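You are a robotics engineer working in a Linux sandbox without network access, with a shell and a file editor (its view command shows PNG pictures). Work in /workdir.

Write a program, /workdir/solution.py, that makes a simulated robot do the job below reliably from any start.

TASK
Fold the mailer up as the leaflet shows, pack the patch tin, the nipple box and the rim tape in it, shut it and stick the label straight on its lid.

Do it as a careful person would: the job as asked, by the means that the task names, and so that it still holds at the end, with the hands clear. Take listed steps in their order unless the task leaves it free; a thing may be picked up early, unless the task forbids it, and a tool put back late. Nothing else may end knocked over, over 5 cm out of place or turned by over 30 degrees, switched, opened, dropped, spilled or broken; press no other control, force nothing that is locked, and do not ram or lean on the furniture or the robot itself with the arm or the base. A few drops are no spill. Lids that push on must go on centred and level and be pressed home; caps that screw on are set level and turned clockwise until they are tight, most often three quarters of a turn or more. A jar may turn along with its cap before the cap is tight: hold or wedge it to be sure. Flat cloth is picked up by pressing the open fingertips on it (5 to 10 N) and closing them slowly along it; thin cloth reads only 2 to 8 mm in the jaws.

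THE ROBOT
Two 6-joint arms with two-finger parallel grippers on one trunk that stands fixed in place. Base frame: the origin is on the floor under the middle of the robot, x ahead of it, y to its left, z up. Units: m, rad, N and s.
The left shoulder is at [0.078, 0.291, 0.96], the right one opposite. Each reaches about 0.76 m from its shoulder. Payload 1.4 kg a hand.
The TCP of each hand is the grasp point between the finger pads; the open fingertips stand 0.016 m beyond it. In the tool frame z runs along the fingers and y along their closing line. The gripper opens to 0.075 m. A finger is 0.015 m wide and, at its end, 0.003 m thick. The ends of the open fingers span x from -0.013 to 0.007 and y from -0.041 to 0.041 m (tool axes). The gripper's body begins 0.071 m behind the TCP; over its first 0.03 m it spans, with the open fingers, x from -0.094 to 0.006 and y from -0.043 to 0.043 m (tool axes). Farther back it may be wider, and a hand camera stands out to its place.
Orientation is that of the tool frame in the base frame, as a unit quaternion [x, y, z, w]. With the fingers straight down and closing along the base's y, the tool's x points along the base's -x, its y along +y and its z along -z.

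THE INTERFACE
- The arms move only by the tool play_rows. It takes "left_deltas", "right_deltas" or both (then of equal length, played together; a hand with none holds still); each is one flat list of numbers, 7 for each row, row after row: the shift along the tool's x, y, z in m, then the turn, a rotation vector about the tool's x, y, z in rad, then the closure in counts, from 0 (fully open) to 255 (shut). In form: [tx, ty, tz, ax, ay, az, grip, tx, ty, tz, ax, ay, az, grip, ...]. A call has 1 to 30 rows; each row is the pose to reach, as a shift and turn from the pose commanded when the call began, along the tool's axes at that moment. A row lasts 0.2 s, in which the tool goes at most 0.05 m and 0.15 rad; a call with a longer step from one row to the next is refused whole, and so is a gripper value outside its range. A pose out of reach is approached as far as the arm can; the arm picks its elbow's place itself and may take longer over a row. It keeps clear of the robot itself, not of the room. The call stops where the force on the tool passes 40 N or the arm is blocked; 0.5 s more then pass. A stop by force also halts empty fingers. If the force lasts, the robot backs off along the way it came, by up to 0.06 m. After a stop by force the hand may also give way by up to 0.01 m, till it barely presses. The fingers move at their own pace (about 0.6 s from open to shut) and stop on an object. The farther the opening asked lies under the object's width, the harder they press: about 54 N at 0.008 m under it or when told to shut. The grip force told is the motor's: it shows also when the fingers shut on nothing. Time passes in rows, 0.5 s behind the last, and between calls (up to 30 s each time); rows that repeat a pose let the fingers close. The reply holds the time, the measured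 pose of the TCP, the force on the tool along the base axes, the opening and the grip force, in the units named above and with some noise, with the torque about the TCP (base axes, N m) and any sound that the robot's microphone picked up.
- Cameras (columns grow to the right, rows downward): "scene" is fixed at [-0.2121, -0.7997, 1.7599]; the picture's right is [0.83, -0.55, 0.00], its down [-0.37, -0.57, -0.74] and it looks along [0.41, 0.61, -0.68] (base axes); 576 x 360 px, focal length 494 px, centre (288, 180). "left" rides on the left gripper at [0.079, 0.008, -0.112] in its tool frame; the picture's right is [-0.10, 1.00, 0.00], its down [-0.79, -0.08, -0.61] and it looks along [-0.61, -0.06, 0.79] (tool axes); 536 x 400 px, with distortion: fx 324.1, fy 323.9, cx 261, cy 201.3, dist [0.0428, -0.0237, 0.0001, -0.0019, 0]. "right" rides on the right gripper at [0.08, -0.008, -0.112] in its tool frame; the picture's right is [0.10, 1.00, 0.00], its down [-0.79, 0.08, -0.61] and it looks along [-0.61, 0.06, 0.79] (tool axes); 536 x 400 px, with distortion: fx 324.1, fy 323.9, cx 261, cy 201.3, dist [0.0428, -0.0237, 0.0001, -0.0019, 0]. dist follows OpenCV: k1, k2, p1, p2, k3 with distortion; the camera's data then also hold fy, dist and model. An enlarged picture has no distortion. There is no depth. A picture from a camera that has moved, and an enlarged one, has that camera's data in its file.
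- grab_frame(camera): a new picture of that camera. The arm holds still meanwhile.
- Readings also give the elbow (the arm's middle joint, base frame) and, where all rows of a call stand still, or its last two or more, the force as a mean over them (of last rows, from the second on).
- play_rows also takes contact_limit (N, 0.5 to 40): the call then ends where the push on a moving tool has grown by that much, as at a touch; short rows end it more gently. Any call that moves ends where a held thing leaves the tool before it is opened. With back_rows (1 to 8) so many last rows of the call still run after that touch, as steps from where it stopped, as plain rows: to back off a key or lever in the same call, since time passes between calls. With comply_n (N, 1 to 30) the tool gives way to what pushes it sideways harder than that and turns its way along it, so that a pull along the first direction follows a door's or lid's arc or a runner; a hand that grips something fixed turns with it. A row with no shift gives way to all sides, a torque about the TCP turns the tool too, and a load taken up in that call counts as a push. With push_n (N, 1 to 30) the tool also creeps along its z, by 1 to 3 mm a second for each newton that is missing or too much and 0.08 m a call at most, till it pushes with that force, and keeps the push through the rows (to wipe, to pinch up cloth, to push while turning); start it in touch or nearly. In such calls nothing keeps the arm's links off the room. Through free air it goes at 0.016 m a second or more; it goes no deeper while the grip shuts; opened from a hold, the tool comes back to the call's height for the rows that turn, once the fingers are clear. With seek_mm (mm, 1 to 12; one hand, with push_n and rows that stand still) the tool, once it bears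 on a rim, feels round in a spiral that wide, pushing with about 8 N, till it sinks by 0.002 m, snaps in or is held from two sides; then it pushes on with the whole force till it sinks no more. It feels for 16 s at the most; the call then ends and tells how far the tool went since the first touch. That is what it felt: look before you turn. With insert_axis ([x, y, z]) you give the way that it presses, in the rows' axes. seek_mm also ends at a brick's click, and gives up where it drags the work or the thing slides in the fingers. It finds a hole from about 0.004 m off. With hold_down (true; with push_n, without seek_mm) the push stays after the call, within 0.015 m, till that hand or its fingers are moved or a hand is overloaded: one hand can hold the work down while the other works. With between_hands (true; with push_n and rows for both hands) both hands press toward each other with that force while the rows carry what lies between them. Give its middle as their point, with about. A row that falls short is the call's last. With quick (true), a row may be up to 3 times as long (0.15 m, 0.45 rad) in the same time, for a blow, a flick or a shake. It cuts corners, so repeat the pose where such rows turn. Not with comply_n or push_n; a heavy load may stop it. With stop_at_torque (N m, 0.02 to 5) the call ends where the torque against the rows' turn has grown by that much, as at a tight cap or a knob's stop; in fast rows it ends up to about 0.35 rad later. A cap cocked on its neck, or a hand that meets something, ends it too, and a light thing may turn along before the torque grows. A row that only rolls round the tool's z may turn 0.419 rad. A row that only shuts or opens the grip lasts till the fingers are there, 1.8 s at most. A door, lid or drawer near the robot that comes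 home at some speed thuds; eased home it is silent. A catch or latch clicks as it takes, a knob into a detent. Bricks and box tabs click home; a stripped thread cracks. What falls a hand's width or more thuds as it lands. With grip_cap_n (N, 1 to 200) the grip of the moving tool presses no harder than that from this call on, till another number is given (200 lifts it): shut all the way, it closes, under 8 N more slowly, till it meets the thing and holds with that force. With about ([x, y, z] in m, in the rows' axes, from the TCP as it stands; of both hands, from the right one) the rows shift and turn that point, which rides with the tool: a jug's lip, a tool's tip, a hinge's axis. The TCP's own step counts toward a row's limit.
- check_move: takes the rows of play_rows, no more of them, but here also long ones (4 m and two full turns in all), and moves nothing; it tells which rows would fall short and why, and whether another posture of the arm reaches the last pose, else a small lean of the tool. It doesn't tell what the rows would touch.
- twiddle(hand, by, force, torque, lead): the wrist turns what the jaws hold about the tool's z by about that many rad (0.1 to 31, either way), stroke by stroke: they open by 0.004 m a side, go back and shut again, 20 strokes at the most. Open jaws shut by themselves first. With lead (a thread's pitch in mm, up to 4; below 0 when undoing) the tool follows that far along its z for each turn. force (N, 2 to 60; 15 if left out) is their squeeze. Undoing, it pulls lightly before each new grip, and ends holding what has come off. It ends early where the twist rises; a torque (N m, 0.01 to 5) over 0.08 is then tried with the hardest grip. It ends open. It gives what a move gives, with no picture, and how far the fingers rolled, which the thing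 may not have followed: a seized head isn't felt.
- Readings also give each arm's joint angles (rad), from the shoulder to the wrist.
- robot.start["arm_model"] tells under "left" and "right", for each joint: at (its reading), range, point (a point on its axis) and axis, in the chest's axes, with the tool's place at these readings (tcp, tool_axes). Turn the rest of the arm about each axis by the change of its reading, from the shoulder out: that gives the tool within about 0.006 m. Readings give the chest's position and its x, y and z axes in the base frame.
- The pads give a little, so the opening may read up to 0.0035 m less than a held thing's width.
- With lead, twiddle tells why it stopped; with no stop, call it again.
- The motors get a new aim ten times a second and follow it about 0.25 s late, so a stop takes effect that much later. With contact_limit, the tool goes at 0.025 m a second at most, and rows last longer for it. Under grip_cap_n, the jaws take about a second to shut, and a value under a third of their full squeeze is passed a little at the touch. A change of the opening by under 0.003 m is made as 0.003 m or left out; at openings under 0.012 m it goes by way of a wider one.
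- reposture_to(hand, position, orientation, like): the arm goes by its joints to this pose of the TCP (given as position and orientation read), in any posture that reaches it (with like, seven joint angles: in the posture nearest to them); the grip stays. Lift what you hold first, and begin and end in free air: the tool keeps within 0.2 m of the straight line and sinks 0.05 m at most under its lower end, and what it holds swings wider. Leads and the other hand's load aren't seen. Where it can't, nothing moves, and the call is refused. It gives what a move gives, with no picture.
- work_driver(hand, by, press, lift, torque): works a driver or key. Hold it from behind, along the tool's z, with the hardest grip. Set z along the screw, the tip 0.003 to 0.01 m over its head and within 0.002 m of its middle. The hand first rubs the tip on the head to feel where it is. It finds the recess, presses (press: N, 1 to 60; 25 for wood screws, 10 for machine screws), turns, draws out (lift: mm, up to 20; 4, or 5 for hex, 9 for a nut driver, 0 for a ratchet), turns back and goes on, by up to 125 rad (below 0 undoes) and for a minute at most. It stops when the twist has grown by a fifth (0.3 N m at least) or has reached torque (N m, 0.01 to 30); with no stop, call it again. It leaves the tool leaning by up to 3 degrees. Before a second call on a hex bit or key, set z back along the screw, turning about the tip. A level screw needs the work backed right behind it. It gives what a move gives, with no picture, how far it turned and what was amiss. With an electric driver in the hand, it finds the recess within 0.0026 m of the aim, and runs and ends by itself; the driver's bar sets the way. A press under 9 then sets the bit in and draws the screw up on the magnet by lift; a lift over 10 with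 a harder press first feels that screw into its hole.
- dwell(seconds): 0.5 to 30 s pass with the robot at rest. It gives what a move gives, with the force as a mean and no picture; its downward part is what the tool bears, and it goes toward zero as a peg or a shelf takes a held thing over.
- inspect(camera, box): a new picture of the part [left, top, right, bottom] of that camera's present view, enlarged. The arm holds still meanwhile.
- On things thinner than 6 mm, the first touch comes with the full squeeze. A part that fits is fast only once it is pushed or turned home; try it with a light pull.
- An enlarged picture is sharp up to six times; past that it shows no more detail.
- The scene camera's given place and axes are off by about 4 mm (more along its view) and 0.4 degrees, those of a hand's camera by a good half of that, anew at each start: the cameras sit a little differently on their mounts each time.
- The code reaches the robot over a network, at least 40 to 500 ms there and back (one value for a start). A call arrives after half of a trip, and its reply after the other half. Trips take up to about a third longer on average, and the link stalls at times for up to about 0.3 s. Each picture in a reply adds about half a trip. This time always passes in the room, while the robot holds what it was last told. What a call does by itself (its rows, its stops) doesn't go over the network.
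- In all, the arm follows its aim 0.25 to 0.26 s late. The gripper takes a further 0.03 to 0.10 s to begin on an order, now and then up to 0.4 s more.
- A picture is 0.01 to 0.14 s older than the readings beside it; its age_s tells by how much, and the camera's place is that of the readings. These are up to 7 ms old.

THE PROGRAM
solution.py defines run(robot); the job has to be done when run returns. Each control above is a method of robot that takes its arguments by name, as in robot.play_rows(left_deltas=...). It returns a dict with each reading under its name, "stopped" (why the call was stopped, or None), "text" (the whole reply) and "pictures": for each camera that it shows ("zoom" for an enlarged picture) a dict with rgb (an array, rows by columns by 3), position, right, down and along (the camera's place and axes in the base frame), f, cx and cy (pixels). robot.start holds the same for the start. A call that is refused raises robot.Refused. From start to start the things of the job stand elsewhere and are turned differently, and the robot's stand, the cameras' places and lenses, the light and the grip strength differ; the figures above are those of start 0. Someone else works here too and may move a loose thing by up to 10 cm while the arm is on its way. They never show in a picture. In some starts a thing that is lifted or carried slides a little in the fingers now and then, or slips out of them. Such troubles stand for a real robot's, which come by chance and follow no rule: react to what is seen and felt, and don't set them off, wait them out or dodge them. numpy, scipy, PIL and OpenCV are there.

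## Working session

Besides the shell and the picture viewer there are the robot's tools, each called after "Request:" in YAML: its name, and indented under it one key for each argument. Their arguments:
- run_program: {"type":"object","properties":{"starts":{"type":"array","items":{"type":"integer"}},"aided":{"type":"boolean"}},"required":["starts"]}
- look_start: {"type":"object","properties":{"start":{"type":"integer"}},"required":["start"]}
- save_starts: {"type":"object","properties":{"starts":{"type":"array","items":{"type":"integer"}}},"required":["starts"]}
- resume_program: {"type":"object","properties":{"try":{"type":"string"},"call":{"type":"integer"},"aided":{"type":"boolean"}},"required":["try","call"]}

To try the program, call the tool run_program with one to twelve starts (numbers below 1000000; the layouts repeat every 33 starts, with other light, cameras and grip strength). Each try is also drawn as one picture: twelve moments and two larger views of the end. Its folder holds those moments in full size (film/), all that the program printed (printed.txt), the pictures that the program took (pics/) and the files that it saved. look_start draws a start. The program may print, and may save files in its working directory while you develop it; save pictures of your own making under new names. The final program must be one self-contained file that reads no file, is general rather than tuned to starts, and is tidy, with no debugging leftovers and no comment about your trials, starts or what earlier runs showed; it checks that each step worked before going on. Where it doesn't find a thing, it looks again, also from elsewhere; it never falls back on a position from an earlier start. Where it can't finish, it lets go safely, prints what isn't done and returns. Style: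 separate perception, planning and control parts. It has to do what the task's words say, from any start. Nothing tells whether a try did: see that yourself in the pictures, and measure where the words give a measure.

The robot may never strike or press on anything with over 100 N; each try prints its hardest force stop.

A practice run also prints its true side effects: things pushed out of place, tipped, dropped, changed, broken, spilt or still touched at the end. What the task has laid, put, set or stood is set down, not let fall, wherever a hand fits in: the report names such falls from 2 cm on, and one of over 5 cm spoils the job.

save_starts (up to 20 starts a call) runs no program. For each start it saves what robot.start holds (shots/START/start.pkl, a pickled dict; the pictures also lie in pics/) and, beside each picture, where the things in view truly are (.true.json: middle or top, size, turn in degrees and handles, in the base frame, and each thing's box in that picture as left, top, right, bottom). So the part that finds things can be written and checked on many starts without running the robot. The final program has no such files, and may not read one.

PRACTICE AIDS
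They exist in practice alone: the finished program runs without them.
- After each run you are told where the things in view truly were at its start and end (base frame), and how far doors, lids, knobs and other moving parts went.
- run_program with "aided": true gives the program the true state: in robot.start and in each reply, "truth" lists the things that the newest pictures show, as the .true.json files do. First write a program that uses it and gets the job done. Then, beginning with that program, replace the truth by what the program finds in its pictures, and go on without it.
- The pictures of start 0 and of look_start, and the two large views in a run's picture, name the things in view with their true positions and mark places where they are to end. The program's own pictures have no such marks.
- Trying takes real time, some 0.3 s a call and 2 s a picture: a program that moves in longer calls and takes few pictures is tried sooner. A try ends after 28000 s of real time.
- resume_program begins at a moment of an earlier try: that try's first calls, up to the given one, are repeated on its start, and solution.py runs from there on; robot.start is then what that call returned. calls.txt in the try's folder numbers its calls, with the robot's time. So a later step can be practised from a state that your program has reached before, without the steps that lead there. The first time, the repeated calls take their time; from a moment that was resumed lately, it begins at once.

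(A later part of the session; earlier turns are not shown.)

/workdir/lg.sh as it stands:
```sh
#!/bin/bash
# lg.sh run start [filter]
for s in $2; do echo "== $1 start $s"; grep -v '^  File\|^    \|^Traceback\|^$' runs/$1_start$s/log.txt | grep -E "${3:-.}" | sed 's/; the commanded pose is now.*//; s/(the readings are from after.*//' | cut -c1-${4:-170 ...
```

```bash
cd /workdir && cat cl.sh && ./cl.sh 096 81 '== roll_sides' 220 | head -60
```

```text
#!/bin/bash
# compact log: cl.sh run start from-regex [width]
./lg.sh $1 "$2" . 400 | sed -n "/${3:-.}/,\$p" | grep -v '^scout\|^misfit\|^driver\|^TROUBLE stopped' | sed -E 's/ room ([0-9]+)/ r\1/g; s/(at [0-9]+)\.[0-9],(-?[0-9]+)\.[0-9],(-?[0-9]+)\.[0-9]/\1,\2,\3/; s/: true//; s/stopped: stopped in //; s/the force on the tool passed its limit at/F/; s/ (o|t|i|w|fe|be)[LR]=-?[0-9]( |$)/ /g; s/ (o|t|i|w|fe|be)[LR]=-?[0-9]( |$)/ /g; s/, /,/g; s/ +/ /g' | cut -c1-${4:-150}
== roll_sides
roll right iR [0.006,26,0.318] r7 | left beL [0.761,32,-0.079] r12 
 [410] row 2 (right hand): F 40 N 
 [410] STOP l tip [-102.2 41.9 50.6] aim-at [ 11.5 -14.3 -15.1] F [-0.9 2.2 0.9] w 2.4 sq 30
 [410] STOP r tip [51.9 9.5 68.5] aim-at [ 18.2 -15.5 -14. ] F [ 4.5 -3.1 9.1] w 41.6 sq 10
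 [411] STOP feR=90 beR=90 oR=90 tR=72 iR=20 feL=88 beL=96 oL=46 tL=21 at 391,-102,3 
[423] t=867 s32: at 385,-102,2 front=96 back=87 lid=-3 feR=95 beR=81 oR=50 tR=25 iR=19 feL=92 beL=85 oL=47 tL=15 iL=10 0.68 WRONG tR=38 feR=88
roll right iR [0.005,27,0.491] r8 | left beL [0.77,33,-0.072] r11 
 [445] row 2 (right hand): F 57 N 
 [445] STOP l tip [-101.9 44. 52.2] aim-at [ 11.3 -16.4 -16.2] F [-1.7 2.4 1.4] w 2.4 sq 30
 [445] STOP r tip [51. 12.5 67.4] aim-at [ 20.2 -17.2 -24.3] F [ 3.3 -0.9 5.3] w 52.8 sq 0
 [446] STOP feR=90 beR=90 oR=90 tR=71 iR=21 feL=88 beL=95 oL=46 tL=21 at 397,-84,6 
[458] t=926 s34: at 391,-79,2 front=96 back=86 feR=95 beR=78 oR=51 tR=28 iR=19 feL=93 beL=85 oL=47 tL=16 iL=10 0.65 WRONG tR=40 feR=88
roll right iR [0.013,22,0.047] r7 | left beL [0.77,34,-0.789] r13 
 [477] row 2 (right hand): F 40 N 
 [477] STOP l tip [-94.5 42. 50.4] aim-at [ 3.8 -15.2 -14.6] F [-0.8 0.7 1.1] w 2.2 sq 29
 [477] STOP r tip [59. -7.3 67.3] aim-at [ 10.9 -6. -13.1] F [ 1.4 -1.2 2.5] w 54.6 sq 0
 [478] STOP feR=90 beR=90 oR=89 tR=72 iR=19 feL=88 beL=95 oL=45 tL=21 at 398,-67,3 
[490] t=980 s36: at 394,-70,5 front=95 back=87 feR=92 beR=78 oR=53 tR=27 iR=18 feL=90 beL=85 oL=47 tL=16 iL=10 0.63 WRONG iR=10 tR=41
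roll right iR [0.014,22,0.247] r6 | left beL [0.785,34,-1] r13 
 [508] row 2 (right hand): F 46 N 
 [508] STOP l tip [-100.3 41.5 50.8] aim-at [ 9.9 -14.2 -14.4] F [-2.9 2.1 0.3] w 2.4 sq 30
 [508] STOP r tip [52.5 -5.5 67.3] aim-at [ 17.4 -8.7 -13.2] F [ 6.2 -5. 14.5] w 42.0 sq 8
 [509] STOP feR=90 beR=90 oR=90 tR=69 iR=22 feL=88 beL=96 oL=45 tL=21 at 402,-51,7 
[521] t=1031 s38: at 395,-50,4 front=95 back=86 feR=89 beR=78 oR=51 tR=29 iR=19 feL=90 beL=85 oL=48 tL=15 0.66 WRONG iR=10 tL=21 tR=41
roll right iR [0.012,23,0.551] r7 | left beL [0.791,33,-0.252] r13 
 [539] row 2 (right hand): F 44 N 
 [539] STOP l tip [-100.6 40.4 50.6] aim-at [ 10.1 -13.4 -14. ] F [-2.1 1.2 -0.5] w 2.4 sq 30
 [539] STOP r tip [53. -3.8 67.4] aim-at [ 17. -8.7 -13.2] F [ 4.5 -2.1 12.8] w 41.8 sq 6
 [540] STOP feR=90 beR=90 oR=90 tR=70 iR=22 feL=88 beL=96 oL=44 tL=21 at 401,-32,7 
[552] t=1084 s40: at 394,-30,3 front=95 back=86 feR=87 beR=77 oR=51 tR=30 iR=18 feL=90 beL=85 oL=48 tL=13 0.69 WRONG iR=10 tL=21 tR=41
roll right iR [0.013,22,0.869] r7 | left beL [0.782,34,-0.337] r13 
 [570] row 2 (right hand): the held thing left the tool
 [573] row 2 (right hand): F 48 N 
 [573] STOP l tip [-98. 40.6 50.9] aim-at [ 7.6 -14.2 -14.3] F [-2.5 0.9 1.2] w 2.4 sq 30
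 [573] STOP r tip [52.9 -5.4 65.6] aim-at [ 17.1 -7.4 -11.4] F [2.6 0.7 6.5] w 49.8 sq 1
 [574] STOP feR=90 beR=90 oR=90 tR=70 iR=22 feL=88 beL=96 oL=44 tL=21 at 401,-14,6 
[586] t=1139 s42: at 400,-14,6 front=95 back=86 feR=86 beR=78 oR=51 tR=31 iR=17 feL=91 beL=85 oL=48 tL=12 0.70 WRONG iR=10 tL=21 tR=41
^^^^^
<run_path>.Trouble: a side wall does not click home (stopped in row 2 (right hand): F 48 N 
```

```bash
cd /workdir && cat p/k_fold.py
```

```text
class Hands(Bench):
    """The ways to move and bend the card, the spares and the label."""

    def planned(self, plan, wish):
        """What the plan gives for the mailer where it lies, or else after it was moved to a better place."""
        for _ in range(4):
            stroke = plan(self.planner, self.mailer)
            if stroke:
                return stroke
            self.relocate(plan, np.array([*wish, -90]))
        raise NoRoom("the hands find no room for the work")

    def relocate(self, plan, wish):
        """Slides the mailer to a place near the wished one where the plan has room to spare."""
        mailer, planner, slide = self.mailer, self.planner, Slide(self.mailer, self.space)
        if "lid" in self.firm:
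            raise NoRoom("the hands find no room at the shut mailer")
        how, work = (planner.carry, partial(self.lead, linger=0)) if mailer["front"] > 60 else (planner.shove, self.shove)
        model = plan(Planner(Space(TABLE), planner.arms), mailer.bent({}, slide.poses(wish)))
        places = slide.places(wish, np.vstack([np.zeros((0, 3))] + [stroke.swept() for stroke in (model, model and model.hold) if stroke]))
        for need, count in ((0.009, 8), (0.006, 20), (0.004, 40)):
            for goal in places[:count]:
                planner.need = need
                stroke = plan(planner, mailer.bent({}, slide.poses(goal))) and how(mailer, slide.way(goal))
                planner.need = 0.004
                if stroke:
                    return work(stroke)
                self.rig.wait(0.5)
        raise NoRoom("there is no place on the table where the hands reach the work")

    def reach(self, stroke):
        """Takes the hand to where the stroke begins; an idle hand that is in its way goes to rest first."""
        arm, T = stroke.arm, stroke.poses
        for high in (False, True):
            if self.holder is None and self.space.arm_margin(arm, arm.solve(T), T, OPEN, self.others(arm)).min() < 0.035:
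                self.rest(self.rig.other(arm), high)
        self.go(arm, T[0], stroke.openings[0])
        if self.holder is None:
            self.confirm()

    def let_go(self):
        """Frees the hands after a mishap. What a hand carries is first taken back and set down."""
        rig, holder, self.holder = self.rig, self.holder, None
        for arm in sorted(rig.arms, key=lambda arm: arm is holder):
            with contextlib.suppress(Trouble):
                if arm.load is not None and arm.width > 0.02:
                    rig.retreat(arm, np.inf)
                    rig.move(arm, shift(z=TABLE - apply(arm.at, arm.load)[:, 2].min()) @ arm.at, contact_limit=10)
                arm.load = None
                if arm.opening < arm.width - MM:
                    rig.grip(arm, arm.width + 0.012)
                if self.space.margin(arm, arm.at, arm.opening, self.obstacles(), spare=0.05) < 0.015:
                    rig.retreat(arm)

    def shove(self, stroke):
        """Presses on the flat card and drags it along."""
        rig, arm, down = self.rig, stroke.arm, stroke["there"]
        drag = 6 * unit(np.gradient(place(down, TIP), axis=0) * [1, 1, 0]) * np.linspace(0.5, 1, len(down))[:, None]
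        self.reach(stroke)
        rig.move(arm, down[0], arm.pushing(down[0], -8 * EZ), speed=0.04)
        rig.move(arm, arm.pushing(down, drag - 8 * EZ), speed=0.06, spin=0.3)
        self.mailer = stroke.shapes[-1]
        rig.move(arm, arm.at, shift(z=0.05) @ down[-1])
        self.look()

    @contextlib.contextmanager
    def held(self, hold, force=12):
        """One hand bears on the mailer, pressing down with this force, while the other works."""
        rig, arm, T = self.rig, hold.arm, hold["there"][0]
        self.reach(hold)
        rig.move(arm, T, arm.pushing(T, -force * EZ), speed=0.04)
        self.holder = arm
        yield
        self.holder = None
        rig.move(arm, T, hold["in"])

    @contextlib.contextmanager
    def gripped(self, hold):
        """One hand holds the mailer by a wall while the other works."""
        rig, arm = self.rig, hold.arm
        self.reach(hold)
        rig.trim(arm, hold["in"][0], 0.002)
        rig.move(arm, hold["over"], speed=0.04)
        rig.trim(arm, hold["over"][0])
        rig.grip(arm, 0, grip_cap_n=30)
        rig.move(arm, hold["there"][0], speed=0.03, spin=0.3)
        self.holder = arm
        yield
        self.holder = None
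        rig.move(arm, hold["there"][-1])
        rig.grip(arm, hold.opening("out"))
        rig.move(arm, hold["out"])

    def pinch(self, stroke, margin):
        """Raises a lying panel: the jaws come down with this margin to its edge, squeeze it, and the hand rolls over."""
        rig, arm, span = self.rig, stroke.arm, stroke.opening("in")
        roll = pose(margin * self.mailer.crease(stroke.panel)[:3, 0]) @ stroke["roll"]
        above, pivot = shift(z=0.004) @ roll[0], min(EY / 2, -EY / 2, key=lambda side: place(roll[-1], side)[2])
        self.reach(stroke)
        rig.move(arm, above, speed=0.05)
        rig.move(arm, rig.trim(arm, above) @ shift(z=-0.001) @ roll[0], speed=0.02)
        rig.move(arm, arm.pushing(roll[0], -11 * EZ, TIP + span * pivot / 2), speed=0.03)
        rig.grip(arm, 0, grip_cap_n=8)
        state(self, arm, "pinched %.0f" % (margin * 1e3))  # dev
        width = max(arm.width, span - 0.012)
        roll = roll @ pose((span - width) * pivot)
        rig.move(arm, arm.pushing(roll[1:], -10 * EZ, TIP + width * pivot), spin=0.4)
        rig.wait(2)
        rig.move(arm, roll[-1])
        rig.grip(arm, span)
        rig.move(arm, shift(z=0.04) @ arm.aim)
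        self.mailer = self.mailer.bent({stroke.panel: sprung(stroke.shapes[-1][stroke.panel])})
        self.look(stroke.panel)

    def sweep(self, stroke, force, linger):
        """Pushes a panel over with the shut fingers while the other hand holds the mailer.
        Where the fold may be stopped by the card itself, the last part goes step by step."""
        rig, arm, there, shapes = self.rig, stroke.arm, stroke["there"], stroke.shapes_in("there")
        push = np.array([shape.frame(stroke.panel)[:3, 1] for shape in shapes])
        aims = arm.pushing(there, push * force * np.linspace(0.2, 1, len(there))[:, None])
        free = [shape["front"] < 136 for shape in shapes]
        with self.held(stroke.hold):
            self.reach(stroke)
            rig.trim(arm, stroke["in"][0], 0.002)
            rig.move(arm, stroke["under"], there[0], aims[free], speed=0.035, spin=0.4)
            if not all(free):
                rig.bear(arm, aims[sum(free):], 24)
            rig.wait(linger)
            rig.move(arm, stroke["back"][len(free) - sum(free):], stroke["back"][-1] @ shift(z=-0.03))
        self.mailer = self.mailer.bent({stroke.panel: sprung(145)})
        self.look(stroke.panel)

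    def lead(self, stroke, linger, squeeze=30):
        """Takes a panel by its faces, leads it along the stroke and lets it go."""
        rig, arm, there = self.rig, stroke.arm, stroke["there"]
        with self.gripped(stroke.hold) if stroke.hold else contextlib.nullcontext():
            self.reach(stroke)
            rig.trim(arm, stroke["in"][0], 0.002)
            rig.move(arm, stroke["over"], speed=0.04)
            rig.move(arm, there[0], opening=0, grip_cap_n=squeeze, speed=0.03)
            rig.move(arm, there, speed=0.06, spin=0.4)
            rig.trim(arm, there[-1], 0.003)
            if linger:
                rig.wait(linger)
                rig.move(arm, stroke["back"], speed=0.1)
            rig.grip(arm, stroke.opening("open"))
            rig.move(arm, stroke["out"])
        self.mailer = stroke.shapes[-1]
        self.look(*lineage(stroke.panel))

    def follow(self, stroke, *stages, exact=False):
        """Goes through stages in which the jaws' opening changes from station to station."""
        rig, arm, allowance = self.rig, stroke.arm, np.eye(4)
        for name, T, opening in zip(stroke.stages, stroke.poses, stroke.openings):
            if name in stages:
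                rows = rig.rows(arm, allowance @ T, 0.06)
                rig.play(arm, rows, np.linspace(arm.opening, opening, len(rows) + 1)[1:], grip_cap_n=25)
                if exact:
                    allowance = rig.trim(arm, T, 0.002)
                if VERBOSE: state(self, arm, name); shot(self, name, (0, 0, 90), 0.26)  # dev

    def roll(self, stroke):
        """Raises a side wall and rolls its top and inner wall over the ears."""
        rig, arm, hold, side = self.rig, stroke.arm, stroke.hold, stroke.panel[1]
        (start, raised, upright), whole = hold["there"], "home" in stroke.stages
        sprung_back = self.mailer.bent(rolled(side, 50, 106 if whole else 40))
        with self.gripped(hold):
            if stroke.shapes[0].T[2, 3] > self.mailer.T[2, 3] + MM:
                rig.move(hold.arm, raised, speed=0.03, spin=0.2)
            self.reach(stroke)
            rig.trim(arm, stroke["in"][0], 0.002)
            if "under" in stroke.stages:
                rig.move(arm, stroke["under"], stroke["lift"], speed=0.04)
            rig.move(hold.arm, hold.arm.pushing(start, -5 * EZ), speed=0.03, spin=0.2)
            self.follow(stroke, "over")
            rig.move(hold.arm, hold.arm.pushing(upright, -5 * EZ), speed=0.03, spin=0.2)
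            self.follow(stroke, "bend")
            shot(self, "before")  # dev
            if whole:
                self.mailer = hold.shapes[-1]
                self.seat_tabs(stroke)
            else:
                self.follow(stroke, "out")
        shot(self, "let go")  # dev
        if not rig.clicks:
            self.mailer = sprung_back
        self.look(*lineage(stroke.panel), "front", "back")

    def seat_tabs(self, stroke):
        """Strokes the double wall down and presses on its top till its tabs click. They only stand over their slots
        while the jaws are all but shut on it, so the jaws try several openings on the way down."""
        rig, arm, (high,), (home,) = self.rig, stroke.arm, stroke["high"], stroke["home"]
        openings = np.concatenate([[17.4]] + [[13.8] * 2 + [narrow] * 4 for narrow in (10.5, 10, 9.5, 9)] + [[5.5] * 3]) * MM
        felt = rig.trim(arm, stroke["bend"][-1], 0.002)
        for tries_left in (2, 1, 0):
            rows = rig.rows(arm, felt @ high, 0.015)
            rig.play(arm, rows, np.linspace(arm.opening, 0.021, len(rows) + 1)[1:], grip_cap_n=200)
            rows = arm.solve(felt @ blend(high, home, np.linspace(0, 1, len(openings))))
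            if VERBOSE: [(rig.play(arm, rows[k], openings[k]), rep(self, stroke, "%.1f" % (openings[k][-1] * 1e3))) for k in np.split(np.arange(25), (7, 13, 19))]; rows = rows[-1:].repeat(28, 0); openings[:], keep = 0.0055, openings.copy()  # dev
            rig.play(arm, rows, openings)
            if VERBOSE: openings[:] = keep  # dev
            rep(self, stroke, "closed")  # dev
            felt = pose((place(arm.at, TIP) - place(home, TIP)) * [1, 1, 0])
            rig.grip(arm, stroke.opening("clear"))
            rig.move(arm, felt @ high, felt @ stroke["clear"])
            above, top = felt @ stroke["top"]
            rig.move(arm, above, opening=0, grip_cap_n=30)
            allowance = rig.trim(arm, above)
            rep(self, stroke, "above")  # dev
            rig.move(arm, allowance @ top, allowance @ arm.pushing(top, -9 * EZ), speed=0.02)
            rep(self, stroke, "pressed")  # dev
            rig.move(arm, allowance @ top, above)
            if rig.clicks or not tries_left:
                break
            rig.move(arm, felt @ stroke["clear"], opening=stroke.opening("clear"))
            rig.move(arm, felt @ high, contact_limit=8)
            if gap(arm.aim, felt @ high)[0] > 0.008:
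                break
        rig.move(arm, stroke["out"])

    def crimp(self, stroke):
        """Folds a wing far over, onto the lid, so that it springs back to square."""
        rig, arm = self.rig, stroke.arm
        with self.gripped(stroke.hold):
            self.reach(stroke)
            rig.trim(arm, stroke["in"][0], 0.002)
            self.follow(stroke, "over")
            rig.wait(3)
            rig.grip(arm, stroke.opening("out"))
            rig.move(arm, stroke["out"], speed=0.06)
        self.mailer = stroke.shapes[-1]
        self.look(stroke.panel)

    def tuck(self, stroke):
        """Brings the lid down with its flap behind the front wall."""
        rig, arm = self.rig, stroke.arm
        with self.held(stroke.hold, 0) if stroke.hold else contextlib.nullcontext():
            self.reach(stroke)
            rig.trim(arm, stroke["in"][0], 0.002)
            self.mailer = self.mailer.bent({"lid": 35, "flap": 62})
            self.follow(stroke, "over", "pinch", "shut", exact=True)
            rig.move(arm, arm.pushing(stroke["shut"][-1], -6 * EZ), speed=0.02)
            rig.wait(3)
            rig.move(arm, stroke["shut"][-1], stroke["out"])
        self.mailer = stroke.shapes[-1]
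        self.look("lid", "flap")

    def still_there(self, name, top, arm):
        """Makes sure that a spare or the label lies where it was seen, now that the hand has come."""
        pattern, spot = PATTERNS[name], top[:3, 3]
        found = [pattern.find([view], pattern.area(spot, 0.01), top) for view in (self.eyes.hand(arm), self.eyes.scene(spot[None], 0.12))]
        print("still", name, [((T[:2, 3] - spot[:2]) * 1000, round(float(score), 2)) for T, score in found])  # dev
        if not any(score > 0.6 * SURE and norm(T[:3, 3] - spot) < 0.016 for T, score in found):
            raise Trouble(f"the {name} has been moved")

    def transfer(self, stroke, spare):
        """Takes a spare up and sets it down; gives its new pose."""
        rig, arm, pick, down = self.rig, stroke.arm, stroke["pick"][0], stroke["set"][0]
        self.reach(stroke)
        rig.trim(arm, stroke["in"][0], 0.002)
        shot(self, "in", arm=arm)  # dev
        self.still_there(spare.name, spare.top, arm)
        rig.move(arm, shift(z=0.02) @ pick)
        allowance = rig.trim(arm, shift(z=0.02) @ pick)
        rig.move(arm, allowance @ shift(z=0.002) @ pick, speed=0.015, contact_limit=12)
        if gap(arm.at, pick)[0] > 0.007:
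            raise Trouble(f"the fingers do not get round the {spare.name}")
        rig.trim(arm, pick)
        rig.grip(arm, 0, grip_cap_n=14)
        state(self, arm, "picked")  # dev
        rig.move(arm, stroke["lift"])
        self.check_grip(arm, spare)
        arm.load = apply(inv(pick), spare.points())
        self.space.things.pop(spare.name)
        self.go(arm, stroke["above"][0])
        rig.move(arm, stroke["down"][0])
        allowance = rig.trim(arm, stroke["down"][0])
        self.check_grip(arm, spare)
        rig.move(arm, allowance @ stroke["down"][1:], speed=0.05)
        allowance = rig.trim(arm, shift(z=0.004) @ down)
        rig.move(arm, allowance @ shift(z=-0.001) @ down, speed=0.02)
        state(self, arm, "set"); shot(self, "set")  # dev
        rig.grip(arm, arm.width + 0.009)
        arm.load = None
        rig.move(arm, allowance @ stroke["out"], speed=0.06)
        return down @ inv(pick) @ spare.T

    @staticmethod
    def check_grip(arm, spare):
        if arm.width < spare.size[1] - 0.012:
            raise Trouble(f"the {spare.name} is not in the jaws")

    def peel(self, stroke):
        """Takes the label by a corner and peels it off the feeder."""
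        rig, arm = self.rig, stroke.arm
        self.space.things["feeder"] = feeder_points(self.label)
        self.reach(stroke)
        rig.trim(arm, stroke["in"][0])
        self.still_there("label", self.label, arm)
        rig.move(arm, stroke["take"][0], speed=0.03)
        allowance = rig.trim(arm, stroke["take"][0])
        rig.grip(arm, 0, grip_cap_n=30)
        rig.wait(1)
        rig.move(arm, allowance @ stroke["peel"], speed=0.02, spin=0.2)
        lshot(self, "peeled", place(arm.at, TIP), w=0.13); lshot(self, "peeled", None, arm)  # dev

    def bring(self, stroke):
        """Takes the label above the lid, where the other hand sees how it has slid in the jaws.
        Gives the change of the hand's poses that makes up for that."""
        arm, pivot = stroke.arm, place(stroke.grip, TIP)
        self.holder, arm.load = arm, apply(inv(stroke.grip), vec(*rim_points(SQUARE * LABEL, 0.02)[0].T, 0))
        self.go(arm, stroke["above"][0])
        self.rig.trim(arm, stroke["above"][0])
        held = arm.at @ inv(stroke.grip)
        view = self.anchored(self.overlook(held[:3, 3], -0.4 * held[:2, 2], self.rig.other(arm)))
        slide, score = label_pattern().stray(view, held, pivot, np.array([0.006, 0.006, 0.0007, 0.12, 0.12, 0.08]))
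        print("held", slide * [1e3, 1e3, 1e3, 57.3, 57.3, 57.3], "%.2f" % score); pickle.dump((pack_view(view), held, pivot, slide), open("held.pk", "wb"))  # dev
        arm.load, arm.trail = None, []
        if score < 0.5 * SURE:
            raise Trouble("the label is not in the hand")
        return inv(stroke.grip) @ pose(pivot) @ inv(twist(slide * [1, 1, 0, 0, 0, 1] * (score > SURE))) @ pose(-pivot) @ stroke.grip

    def lay(self, stroke):
        """Lays the held label on the lid, allowing for how its bends shorten it; gives its pose as the other hand sees it.
        The glue may take at once, so only a label that lies badly is lifted and laid anew."""
        rig, arm, goal = self.rig, stroke.arm, label_place(self.mailer)
        way = goal @ shift(-0.004 * stroke.side, -0.002) @ inv(goal) @ np.concatenate([stroke["above"], stroke["lay"]]) @ self.bring(stroke)
        for tries_left in (2, 1, 0):
            for T in way:
                rig.move(arm, T, speed=0.025, spin=0.2)
                rig.trim(arm, T)
            seen, score = self.sight_label(self.eyes.hand(rig.other(arm)), stroke.side)
            lshot(self, "laid", goal[:3, 3], w=0.11); print("laid", untwist(inv(goal) @ seen) * [1e3, 1e3, 1e3, 0, 0, 57.3], "%.2f" % score)  # dev
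            if not tries_left or score < SURE or sits_well(seen, self.mailer):
                return seen if score > SURE else goal
            rig.move(arm, way[::-1], speed=0.025, spin=0.2)
            way = goal @ inv(seen) @ way

    @contextlib.contextmanager
    def pressed(self, arm, above, down):
        """The fingertips press on the label meanwhile."""
        self.rig.move(arm, above)
        allowance = self.rig.trim(arm, above, 0.002)
        self.rig.move(arm, allowance @ down, allowance @ arm.pushing(down, -6 * EZ), speed=0.035)
        yield
        self.rig.move(arm, allowance @ down, allowance @ above)

    def release(self, stroke):
        """The other hand presses the laid label's far side on, and the hand that holds it slides off."""
        rig, arm, hold = self.rig, stroke.arm, stroke.hold
        self.reach(hold)
        with self.pressed(hold.arm, hold["in"][0], hold["down"][0]):
            rig.grip(arm, stroke.opening("open"))
            rig.move(arm, arm.aim @ shift(z=-0.045), speed=0.02)
            lshot(self, "released", label_place(self.mailer)[:3, 3], w=0.11)  # dev
        self.holder = None
        self.rest_both()

    def tap(self, stroke):
        self.reach(stroke)
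        for above, down in zip(stroke["in"], stroke["down"]):
            with self.pressed(stroke.arm, above, down):
                self.rig.wait(0.5)
```

```bash
cd /workdir && sed -n 1,330p p/i_strokes.py
```

```text
class Strokes:
    """Candidates for one piece of work by one hand: the same stations, each with its stage of the work,
    the opening and the mailer's shape there, but with other hand poses."""

    def __init__(self, touched, cost=0.0):
        self.touched, self.cost = touched, cost
        self.stations = []

    def add(self, stage, T, opening, shape):
        self.stations.append((stage, T, opening, shape))

    def clearances(self, space, arm, other, floor):
        """Each candidate's least clearance; one that falls under the floor is not followed further."""
        least = np.where(self.cost + np.zeros(len(self.stations[0][1])) < 1, 1.0, -1.0)
        for _, T, opening, shape in self.stations[::4] + self.stations[2::4] + self.stations[1::2]:
            alive = least > floor
            least[~alive] -= 0.001
            if alive.any():
                touched, card = shape.parted(self.touched)
                points = np.vstack([space.fixed(), card[card[:, 2] > space.table + 0.005]])
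                least[alive] = np.minimum(least[alive], space.margin(arm, T[alive], opening, points, touched, other))
        return least


class Stroke:
    """The candidate that was picked."""

    def __init__(self, arm, strokes, index, room, worth):
        self.arm, self.room, self.worth, self.panel, self.hold = arm, room, worth, strokes.touched[0], None
        self.stages, poses, self.openings, self.shapes = zip(*strokes.stations)
        self.poses = np.array([T[index] for T in poses])

    def __getitem__(self, stage):
        return self.poses[[name == stage for name in self.stages]]

    def shapes_in(self, stage):
        return [shape for name, shape in zip(self.stages, self.shapes) if name == stage]

    def opening(self, stage):
        return self.openings[self.stages.index(stage)]

    def swept(self, *stages):
        """Points that the arm passes, in these stages or in all."""
        stations = zip(self.stages, self.arm.solve(self.poses), self.openings)
        return thinned(np.vstack([arm_points(self.arm, q, opening) for name, q, opening in stations if name in (stages or [name])]), 0.02)


def search(space, arm, make, bounds, other=None):
    """The stroke with the most room for its cost that `make` gives for values within the bounds.
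    `other` are the points that the other arm takes up, if it is at work."""
    low, high = np.array(bounds, float).T
    x, floor = RANDOM.uniform(low, high, (700, len(low))), -0.004
    for spread in (0.12, 0.06, 0.03, 0.0):
        strokes = make(*x.T)
        room = strokes.clearances(space, arm, other, floor)
        worth = np.minimum(room, 0.016) - strokes.cost + np.minimum(room - 0.006, 0) * 3
        order = np.argsort(-worth)
        stroke, floor = Stroke(arm, strokes, order[0], room[order[0]], worth[order[0]]), max(floor, min(room[order[:6]].min() - 0.002, 0.006))
        stroke.values = x[order[0]]
        stroke.x, stroke.strokes, stroke.index = x[order[0]], strokes, order[0]  # dev
        if room.max() < -0.045:
            break
        x = x[np.tile(order[:6], 20)]
        x[6:] = np.clip(x[6:] + spread * (high - low) * RANDOM.normal(size=x[6:].shape), low, high)
    return stroke


def course(mailer, *changes, step=12):
    """The shapes on the mailer's way through the changes of its angles."""
    shapes = [mailer]
    for change in changes:
        start = shapes[-1]
        count = int(np.ceil(max(abs(value - start[name]) for name, value in change.items()) / step))
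        shapes += [start.bent({name: start[name] + (value - start[name]) * k / count for name, value in change.items()})
                   for k in range(1, count + 1)]
    return shapes


def thinned(points, cell):
    return points[np.unique(np.round(points / cell).astype(int), axis=0, return_index=True)[1]]


def clasp(x, z, slant, flip):
    """The tool in a panel's frame, with the tips at (x, z) on both faces; it comes in over the free end,
    slanted toward the panel's z by so many degrees. The sign of `flip` tells which way round it is."""
    back = vec(cosd(slant), 0, sind(slant))
    R = axes(-back, np.where(flip < 0, -1, 1)[..., None] * np.cross(back, EY))
    return pose(vec(x, 0, z) - R @ TIP, R)


def prod(x, y, tilt, aside, z, slant, flip):
    """The tool in a crease's frame, closing across the crease. A point at the fingers' ends, `aside` of their middle,
    is at (x, y, z), and the tool stands like a panel that is folded by `tilt`."""
    return shift(x, y, 0) @ turn(EZ, tilt) @ shift(5.5 * MM * np.abs(sind(slant)), -aside, 0) @ clasp(0, z, slant, flip)


def tilted(mailer, right, back, roll):
    """Tool orientations that lean by so many degrees to the mailer's right and back."""
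    return mailer.T[:3, :3] @ leaning(np.hypot(right, back), np.degrees(np.arctan2(back, right)), roll)


def free_edge(name):
    return 69 * MM if kind(name) == "inner" else PANELS[name].length


def pinches(mailer, name, lift, z, slant, flip):
    """One fingertip stands by the crease of a lying panel, the other at its free edge, and the hand rolls over the first."""
    length = free_edge(name) * cosd(mailer[name])
    span = min(OPEN, length + 3 * MM)
    level, C = 90 - np.degrees(CARD / span), mailer.crease(name)
    strokes = Strokes([name], np.abs(slant) * 0.0004 + np.abs(z) * 0.02 + (name == "front") * (np.abs(z) < 0.026))
    stations = [("in", 0.006, 0.02 + free_edge(name) * sind(mailer[name] + 12), 0)]
    stations += [("roll", 0, 0, roll) for roll in np.linspace(0, lift, 5)] + [("out", 0.006, 0.04, lift)]
    for stage, x, y, roll in stations:
        T = C @ prod(length - span + x, CARD / 2 + y, level + roll, span / 2, z, slant, flip)
        strokes.add(stage, T, span, mailer.bent({name: mailer[name] + roll}))
    return strokes


def turnings(mailer, name, ahead, there, back, along, slant, flip, depth=0.022):
    """The jaws go over a panel's cut edge (so far along it), shut, lead the card through the shapes `there` and `back`,
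    and leave. They come in turned `ahead` of the panel, so that its edge lies on one finger and its face under the other."""
    index = np.flatnonzero((RIM_PANEL == list(PANELS).index(name)) & (RIM_CREASE < 0))
    index = index[(along * (len(index) - 1)).astype(int)]
    rim, outward, way = RIM_POINT[index][:, [0, 2]], RIM_OUTWARD[index][:, [0, 2]], vec(cosd(slant), sind(slant))
    tips = rim - depth * way
    pad = [tips + up * way + across * way[:, ::-1] * [1, -1] for up in (-0.004, 0.6 * depth) for across in (-0.008, 0.008)]
    good = (dot(way, outward) > 0.45) & inside(PANELS[name].shape, np.array(pad)).all(0) & (tips[:, 0] > 0.018)
    strokes, grip, edge = Strokes([name], 1.0 * ~good), clasp(*tips.T, slant, flip), rim[:, 0]
    opening = 0.018 + depth * np.tan(np.radians(abs(ahead))) if ahead else 0.03
    T = mailer.frame(name) @ shift(edge) @ turn(EZ, ahead) @ shift(-edge, (edge - tips[:, 0]) * np.tan(np.radians(ahead)) / 2) @ grip
    strokes.add("in", T @ shift(z=-depth - 0.015), opening, mailer)
    strokes.add("over", T, opening, mailer)
    for stage, shape in [("there", shape) for shape in there] + [("back", shape) for shape in back]:
        T = shape.frame(name) @ grip
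        strokes.add(stage, T, CARD, shape)
    strokes.add("open", T, 0.036, shape)
    strokes.add("out", T @ shift(z=-depth - 0.015), 0.036, shape)
    return strokes


def against(F, outline, T, opening=0.0):
    """The poses T, shifted square to a panel till a finger just touches its outer face;
    also the fingers' points in the panel's frame, with a height of -1 where they are beside it."""
    up, side, share = grid(np.arange(0, 0.06, 0.004), SIDES, (0, 0.5, 1))
    across = side * (opening / 2 + 0.003 + np.maximum(0.17 * up, 0.33 * up - 0.0045))
    local = apply(inv(F) @ T, vec(0.0065 - share * (0.011 + up), across, TIP[2] - up))
    local[..., 1] = np.where(inside(outline, local[..., [0, 2]]), local[..., 1], -1)
    depth = np.maximum(local[..., 1].max(-1), -0.003) + CARD / 2
    return pose(-depth[:, None] * F[..., :3, 1]) @ T, local - (depth[:, None, None] - CARD / 2) * EY


def sweeps(shapes, name, reaches, z, *leans, foot=None):
    """The shut fingers go behind a panel, push on its outer face through the shapes and let it spring back.
    The leans are the tool's (to the right, to the back, roll) at first, and their change on the way. Where it leans over
    the panel, the fingers bear on the free edge. Where the panel stands on a wall that could give way, they slide down
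    to that wall's `foot`, which draws the wall shut."""
    first, change, length = np.array(leans[:3]), np.array(leans[3:]), PANELS[name].length
    strokes = Strokes([name], norm(change.T) * 0.00003 + (name == "front") * ((np.abs(z) < 0.026) + np.abs(first[0]) * 0.00005))
    stations = [("there", *pair) for pair in zip(np.linspace(0, 1, len(shapes)), shapes)]
    stations += [("back", *station[1:]) for station in stations[-2::-1] if station[2][name] > sprung(shapes[-1][name]) - 22]
    for stage, share, shape in stations:
        F, R, reach = shape.frame(name), tilted(shape, *(first + share * change)), np.interp(share, (0, 0.6, 1), reaches)
        back = -np.array([R[..., 2], R[..., 2] + R[..., 0]]) @ F[:3, :3]
        ahead, slope = np.degrees(np.arctan2(back[..., 1], back[..., 0])).clip(0) * (foot is None)
        strokes.cost = strokes.cost + 0.00003 * np.maximum(ahead, slope) + (ahead > 70) + (slope > 80)
        if foot is not None:
            height = np.interp(shape[name], (0, 65, 125), (0.012, 0.02, 0.004)) if stage == "there" else 0.005
            z = foot - np.sign(foot) * (height + np.abs(R[:, 2, :2]) @ [0.0055, 0.003])
        F = F @ shift(length) @ turn(EZ, ahead) @ shift(-length)
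        T, fingers = against(F, PANELS[name].shape, pose(place(F, vec(reach, 0, z)) - R @ TIP, R))
        if foot is not None and stage == "there":
            above = np.abs(fingers[..., 2] - z[:, None])
            lever = np.where(fingers[..., 1] > -0.002 - 0.1 * above, above / fingers[..., 0].clip(0.005), 0).max(1)
            strokes.cost = strokes.cost + 0.02 * (lever * max(-cosd(shape[name]), 0.4) - 0.25).clip(0)
        if not share:
            under = pose(-0.009 * F[:, :3, 1]) @ T
            strokes.cost = strokes.cost + 2 * (TABLE + 0.005 - apply(under, np.vstack(hand_parts(0.0)[:2]))[..., 2].min(-1)).clip(0)
            strokes.add("in", pose((length - reach + 0.012) * F[:, :3, 0]) @ under, 0.0, shape)
            strokes.add("under", under, 0.0, shape)
        strokes.add(stage, T, 0.0, shape)
    return strokes


def rolled(side, outer, over):
    """The angles of a side wall whose top and inner wall are bent over by so much together."""
    return {("outer", side): outer, ("top", side): over / 2, ("inner", side): over / 2}


def tipped(mailer, side, angle=7):
    """The mailer raised at one side, about the other side's lower edge."""
    edge = shift(-side * PANELS["base"].length)
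    changes = {("outer", -side): max(angle, mailer["outer", -side]), ("outer", side): -3}
    return mailer.bent(changes, mailer.T @ edge @ turn(EY, -side * angle) @ inv(edge))


def outer_face(mailer, C, name, reach):
    """Where a panel's outer face is, so far from its crease, in the cross-section that a crease's frame C has."""
    return place(inv(C) @ mailer.frame(name), [reach, -CARD / 2, 0])[:2]


def rolls(mailer, side, whole, low, z, slant, flip):
    """The shut fingers go under the side panel and raise it by its inner wall. On the way they open, so that the outer finger
    takes the outer wall over. In a whole roll the inner one then bends the inner wall down, and both close the two walls on
    each other. A side panel that lies on the table is first raised by tipping the mailer."""
    name, C = ("inner", side), mailer.crease(("outer", side))
    cost = np.abs(slant) * 0.0001 + np.abs(z) * 0.05 + (low - 40) * 0.0004
    strokes = Strokes([name] + [(part, side) for part in ("top", "outer", "front ear", "back ear")], cost)
    raised, bent = mailer["outer", side], min(mailer["top", side] + mailer[name], 115)

    def add(stage, corner, tilt, opening, shape, thickness=0.0):
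        strokes.add(stage, C @ prod(*corner, tilt, opening / 2 + thickness, z, slant, flip), opening, shape)

    def face(shape, reach):
        return outer_face(shape, C, name, reach)

    def span(shape, corner, tilt):
        """The opening at which the outer finger meets the outer wall, if the wall is between the jaws."""
        wall = np.array([outer_face(shape, C, ("outer", side), reach) for reach in np.arange(0.074, 0, -0.002)]) - corner
        within = wall @ vec(cosd(tilt), sind(tilt)) > 0
        return (wall @ vec(sind(tilt), -cosd(tilt)))[within].max() if within.sum() > 4 else OPEN

    if raised < 25:
        start = tipped(mailer, side) if face(mailer, free_edge(name))[1] < 0.025 else mailer
        edge = face(start, free_edge(name))
        add("in", (edge[0] + 0.012, 0.008), 52, 0.0, start, 0.003)
        add("under", (edge[0] - 0.3 * edge[1] - 0.012, 0.008), 52, 0.0, start, 0.003)
    for outer, over in ((14, 8), (22, 20), (33, 32), (42, 58), (52, 76), (66, 80), (80, 80), (88, 80)):
        over = max(over, min(bent, 156 - outer))
        shape, share = mailer.bent(rolled(side, outer, over)), np.interp(outer, (22, 48), (0, 1))
        tilt, way = 52 + share * (low - 52), max(outer + over, 62)
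        corner = face(shape, free_edge(name)) - np.interp(outer, (33, 52, 66, 88), (0.036, 0.042, 0.042, 0.036)) * vec(cosd(way), sind(way))
        opening = min(OPEN * share, span(shape, corner, tilt))
        if outer > min(raised, 50) - 15:
            if not strokes.stations:
                opening = min(OPEN * share, opening + 0.015)
                add("in", corner + 0.045 * vec(cosd(tilt), sind(tilt)), tilt, opening, mailer)
            add("lift" if outer < 20 else "over", corner, tilt, opening, shape, 0.003 * (way < 135))
    if not whole:
        for _, T, opening, shape in strokes.stations[-2:-7:-1]:
            strokes.add("out", T, opening, shape)
        strokes.add("out", T @ shift(z=-0.04), opening, mailer.bent(rolled(side, 50, 40)))
        return strokes
    for over, reach, tilt in ((95, 0.035, 54), (115, 0.037, 64), (135, 0.042, 72), (147, 0.051, 82), (154, 0.06, 89), (178, 0.045, 90)):
        shape = mailer.bent(rolled(side, 90, max(over, bent)))
        corner = face(shape, reach)
        add("bend" if over < 170 else "high", corner, tilt, (CARD / 2 - corner[0]) / sind(tilt), shape)
    add("home", face(shape, 0.061), 90, 0.012, shape)
    add("clear", (-0.02, 0.088), 90, 0.03, shape)
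    for stage, height in (("top", 0.088), ("top", 0.074), ("out", 0.12)):
        add(stage, (-0.007, height), 90, 0.0, shape)
    return strokes


def crimps(mailer, name, z, slant, flip, angle=160):
    """The open jaws come from the side, behind a wing. One finger pushes it forward and over, till the other stands
    behind the lid; then they close the wing on the lid as far as the angle."""
    C, strokes = mailer.crease(name), Strokes([name, "lid", "flap"], np.abs(z) * 0.1)
    for fold in [mailer[name] - 12] + [fold for fold in (60, 82, 104, 124, 143, angle) if fold > mailer[name]]:
        x, y = outer_face(mailer.bent({name: fold}), C, name, 0.043)
        opening = y + CARD / 2 + np.interp(fold, (40, 104, 130), (0.025, 0.007, 0))
        T = C @ prod(x, y, 0, opening / 2 + 0.003 * (fold < 90), z, slant, flip)
        if not strokes.stations:
            strokes.add("in", T @ shift(z=-0.04), opening, mailer)
        strokes.add("over", T, opening, mailer.bent({name: max(fold, mailer[name])}))
    strokes.add("out", T @ shift(z=-0.085), 0.058, mailer.bent({name: sprung(angle) - 3}))
    return strokes


def tucks(mailer, z, slant, flip):
    """One fingertip leads the creased flap down and the lid with it, till the other comes to bear on the lid. Together they
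    take the flap in behind the front wall. Then the first lets go and the second pushes the lid shut."""
    C, strokes = mailer.crease("lid"), Strokes(["lid", "flap"], np.abs(z) * 0.2 + np.abs(slant) * 0.0002)
    for lid, flap, tilt in ((-30, 0, 0), (12, 68, 0), (20, 84, 0), (27, 100, -3), (33, 118, -5), (49, 120, 11), (65, 119, 27)):
        shape = mailer.bent({"lid": max(lid, min(mailer["lid"], 86 - 0.45 * flap)), "flap": max(flap, mailer["flap"])})
        corner, normal = outer_face(shape, C, "flap", 0.04), vec(-sind(shape["lid"]), cosd(shape["lid"]))
        tilt += max(0, shape["lid"] - max(lid, 30))
        opening = min(0.06, (normal @ corner + CARD / 2) / cosd(shape["lid"] - tilt) + 0.0006 * (110 - flap))
        T = C @ prod(*corner, tilt, opening / 2, z, slant, flip)
        if not flap:
            strokes.add("in", shift(z=0.045) @ T, opening, mailer)
        strokes.add("over" if flap < 100 else "pinch", T, opening, shape)
    reach = (corner + opening * vec(sind(tilt), -cosd(tilt))) @ vec(cosd(lid), sind(lid))
    for lid, flap, tilt, opening in ((67, 104, 14, 0.054), (70, 102, 5, 0.068), (80, 96, 0, 0.068), (90, 90, 0, 0.068)):
        shape = mailer.bent({"lid": lid, "flap": flap})
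        T = C @ prod(*outer_face(shape, C, "lid", reach), tilt, -opening / 2, z, slant, flip)
        strokes.add("shut", T, opening, shape)
    strokes.add("out", shift(z=0.04) @ T, opening, shape)
    return strokes


def backstops(mailer, z, *leans):
    """The shut fingers stand behind the back wall, so that the mailer cannot slide away."""
    F, R, strokes = mailer.frame("back"), tilted(mailer, *leans), Strokes(["back"], 0.2 * np.abs(z))
    T, _ = against(F, PANELS["back"].shape, pose(place(F, vec(0.035, 0, z)) - R @ TIP, R))
    strokes.add("in", pose(-0.02 * F[:3, 1]) @ T, 0.0, mailer)
    strokes.add("there", T, 0.0, mailer)
    return strokes


def carries(mailer, spare, goal, spins, spin, along, slant, lean, tilt):
    """The jaws take a spare across its sides, turned by one of the `spins` from its x, and set it down at the goal, where they
    close along x and the hand leans toward -y. They may lean aside as they take it, and tilt it on an edge as they set it down."""
    spin = spin if spare.round else np.array(spins)[(spin / 360 * len(spins)).astype(int) % len(spins)]
    width = np.where(spin % 180 == 0, *spare.size[:2])
    R = axes(vec(0, sind(slant), -cosd(slant)), -EY)
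    height = 0.004 + 0.0055 * sind(slant) + width / 2 * np.abs(sind(lean))
    grip, wide = shift(z=height) @ pose(vec(0, along, 0) - R @ TIP, R), min(OPEN, spare.size[1 if spins == (90, 270) else 0] + 0.018)
    pick = spare.T @ turn(EZ, spin) @ shift(z=height) @ turn(EY, lean) @ shift(z=-height) @ grip
    edge = shift(np.sign(tilt) * width / 2)
    down = goal @ edge @ turn(EY, tilt) @ inv(edge) @ grip
    nudge, rise = pose(spare.nudge * goal[:3, 1]), shift(z=0.095)
    strokes = Strokes([None], 0.0003 * np.abs(lean) + 0.00015 * np.abs(tilt) + 0.2 * np.abs(along) + 0.0003 * (slant - 35).clip(0))
    for stage, T, opening in (("in", shift(z=0.045) @ pick, wide), ("pick", pick, wide), ("lift", rise @ pick, width.max()),
                              ("above", pose(-0.04 * goal[:3, 1]) @ rise @ down, width.max()), ("down", rise @ nudge @ down, width.max()),
                              ("down", shift(z=0.05) @ nudge @ down, width.max()), ("down", shift(z=0.004) @ nudge @ down, width.max()),
                              ("set", down, width.max() + 0.005), ("out", rise @ down, width.max() + 0.005)):
        strokes.add(stage, T, opening, mailer)
    return strokes


def labellings(mailer, label, side, way, across, deep, flip, tilt, roll, laid_tilt, laid_roll):
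    """The jaws take a corner of the label that stands out over the feeder's lip and peel it off across its width.
    They lay it on the lid, far edge first, and keep the corner raised."""
    grip, goal = label_grip(side, way, across, deep, flip), label_place(mailer)
    depth = np.minimum(across / sind(way).clip(0.01), deep / cosd(way).clip(0.01))
    strokes = Strokes([None], 0.6 * (0.014 - depth).clip(0) + 0.00005 * (tilt + roll + laid_roll) + 0.00015 * laid_tilt)
    T = label @ bent_corner(side, roll, tilt) @ grip
```

```bash
cd /workdir && ./cl.sh 096 34 '== raise_sides' 220 | head -24; ./cl.sh 096 81 '== raise_sides' 220 | head -14; ls runs/096_start81 | grep -i 's3[01]'
```

```text
== raise_sides
roll right iR [-0.018,23,0.559] r7 | left front [0.061,4,0.574] r16 at 369,139,3 
 [533] before front=87 feR=89 beR=89 oR=88 tR=41 feL=82 beL=83 at 368,152,7 
 [543] let go front=92 back=78 oR=46 tR=18 feL=82 beL=83 at 368,145,5 
[550] t=1291 s33: at 370,144,4 front=96 back=80 lid=-3 feR=86 beR=80 oR=47 tR=11 iR=11 feL=86 beL=87 0.72 WRONG tR=18
lead left front [0.781,24,0.947] r34 at 380,0,0 
[566] t=1325 s34: at 381,4,0 front=91 back=75 lid=-3 feR=91 beR=84 oR=45 tR=12 iR=11 feL=86 beL=87 0.68 WRONG tR=18
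roll left iL [-0.007,-8,-0.642] r16 | right front [-0.061,-3,-0.946] r16 at 381,4,0 
 [588] before front=86 feR=82 oR=43 tR=18 feL=90 beL=91 oL=90 tL=44 at 382,-8,0 
 [598] let go front=92 back=73 feR=88 beR=81 oR=43 tR=18 oL=46 tL=20 at 379,0,1 
[606] t=1387 s37: at 380,-0,0 front=94 back=74 lid=-3 feR=91 beR=85 oR=45 tR=11 feL=78 beL=87 oL=49 tL=10 iL=11 0.67 WRONG tR=18 tL=20
== roll_sides
roll right iR [0.017,19,0.443] r6 | left beL [0.741,29,-0.774] r7 
 [628] row 2 (right hand): F 54 N 
 [628] STOP l tip [-111. 35.8 50.2] aim-at [ 22. -12.3 -14.4] F [-4.6 0.1 2.1] w 2.5 sq 30
 [628] STOP r tip [44. 5.6 68.9] aim-at [ 27.1 -22.7 -26.4] F [ 3. -3. 10.6] w 37.8 sq 0
 [629] STOP feR=90 beR=90 oR=90 tR=70 iR=21 feL=88 beL=103 oL=46 tL=20 at 377,34,0 
[641] t=1448 s39: at 371,26,0 front=94 back=87 feR=91 beR=84 oR=53 tR=20 iR=20 feL=78 beL=88 oL=47 tL=15 iL=11 0.66 WRONG tR=38 feL=88
roll right iR [0.006,26,0.913] r8 | left beL [0.733,31,-0.466] r9 
 [660] row 2 (right hand): F 43 N 
 [660] STOP l tip [-100.7 34.1 48.9] aim-at [ 11.8 -12. -13.5] F [-1.8 0.6 -0.3] w 2.2 sq 32
 [660] STOP r tip [49. 5.2 66.7] aim-at [ 22.3 -11.5 -23.7] F [ 2.6 -0.8 6.7] w 49.0 sq 0
 [661] STOP feR=90 beR=90 oR=90 tR=70 iR=22 feL=88 beL=95 oL=45 tL=20 at 376,45,3 
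[673] t=1507 s41: at 373,44,2 front=94 back=87 lid=-3 feR=91 beR=79 oR=53 tR=22 iR=21 feL=86 beL=88 oL=47 tL=14 0.65 WRONG tR=40
== raise_sides
roll right iR [-0.016,28,0.563] r15 | left front [0.062,3,0.486] r16 at 396,-21,4 
 [318] before front=85 feR=89 beR=89 oR=88 tR=38 iR=13 feL=82 beL=80 at 403,-9,9 
 [328] let go front=86 back=79 feR=82 oR=46 tR=17 feL=82 beL=80 at 407,-10,10 
[335] t=704 s26: at 407,-10,11 front=88 back=80 feR=87 beR=85 oR=47 tR=14 iR=12 feL=86 beL=84 0.69 WRONG 
lead left front [0.229,25,0.303] r16 at 380,-120,0 
[353] t=748 s27: at 384,-116,0 front=89 back=77 lid=-3 feR=90 beR=84 oR=46 tR=13 iR=11 feL=86 beL=84 0.69 WRONG 
roll left iL [-0.025,-2,-0.205] r17 | right front [-0.061,-4,-0.504] r17 at 384,-116,0 
 [373] before front=86 feR=82 beR=81 oR=44 tR=17 feL=89 beL=89 oL=89 tL=46 at 384,-130,1 
 [383] let go front=92 back=75 feR=88 beR=81 oR=43 tR=17 oL=46 tL=21 at 383,-122,0 
[390] t=808 s30: at 383,-121,0 front=96 back=76 lid=-4 flap=4 feR=94 beR=83 oR=45 tR=13 iR=10 feL=93 beL=83 oL=47 tL=15 iL=12 0.67 WRONG tL=21
== roll_sides
roll right iR [0.006,26,0.318] r7 | left beL [0.761,32,-0.079] r12 
 [410] row 2 (right hand): F 40 N 
s30.pkl
s30_look.look
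s30_look.png
s31_STOP.png
```

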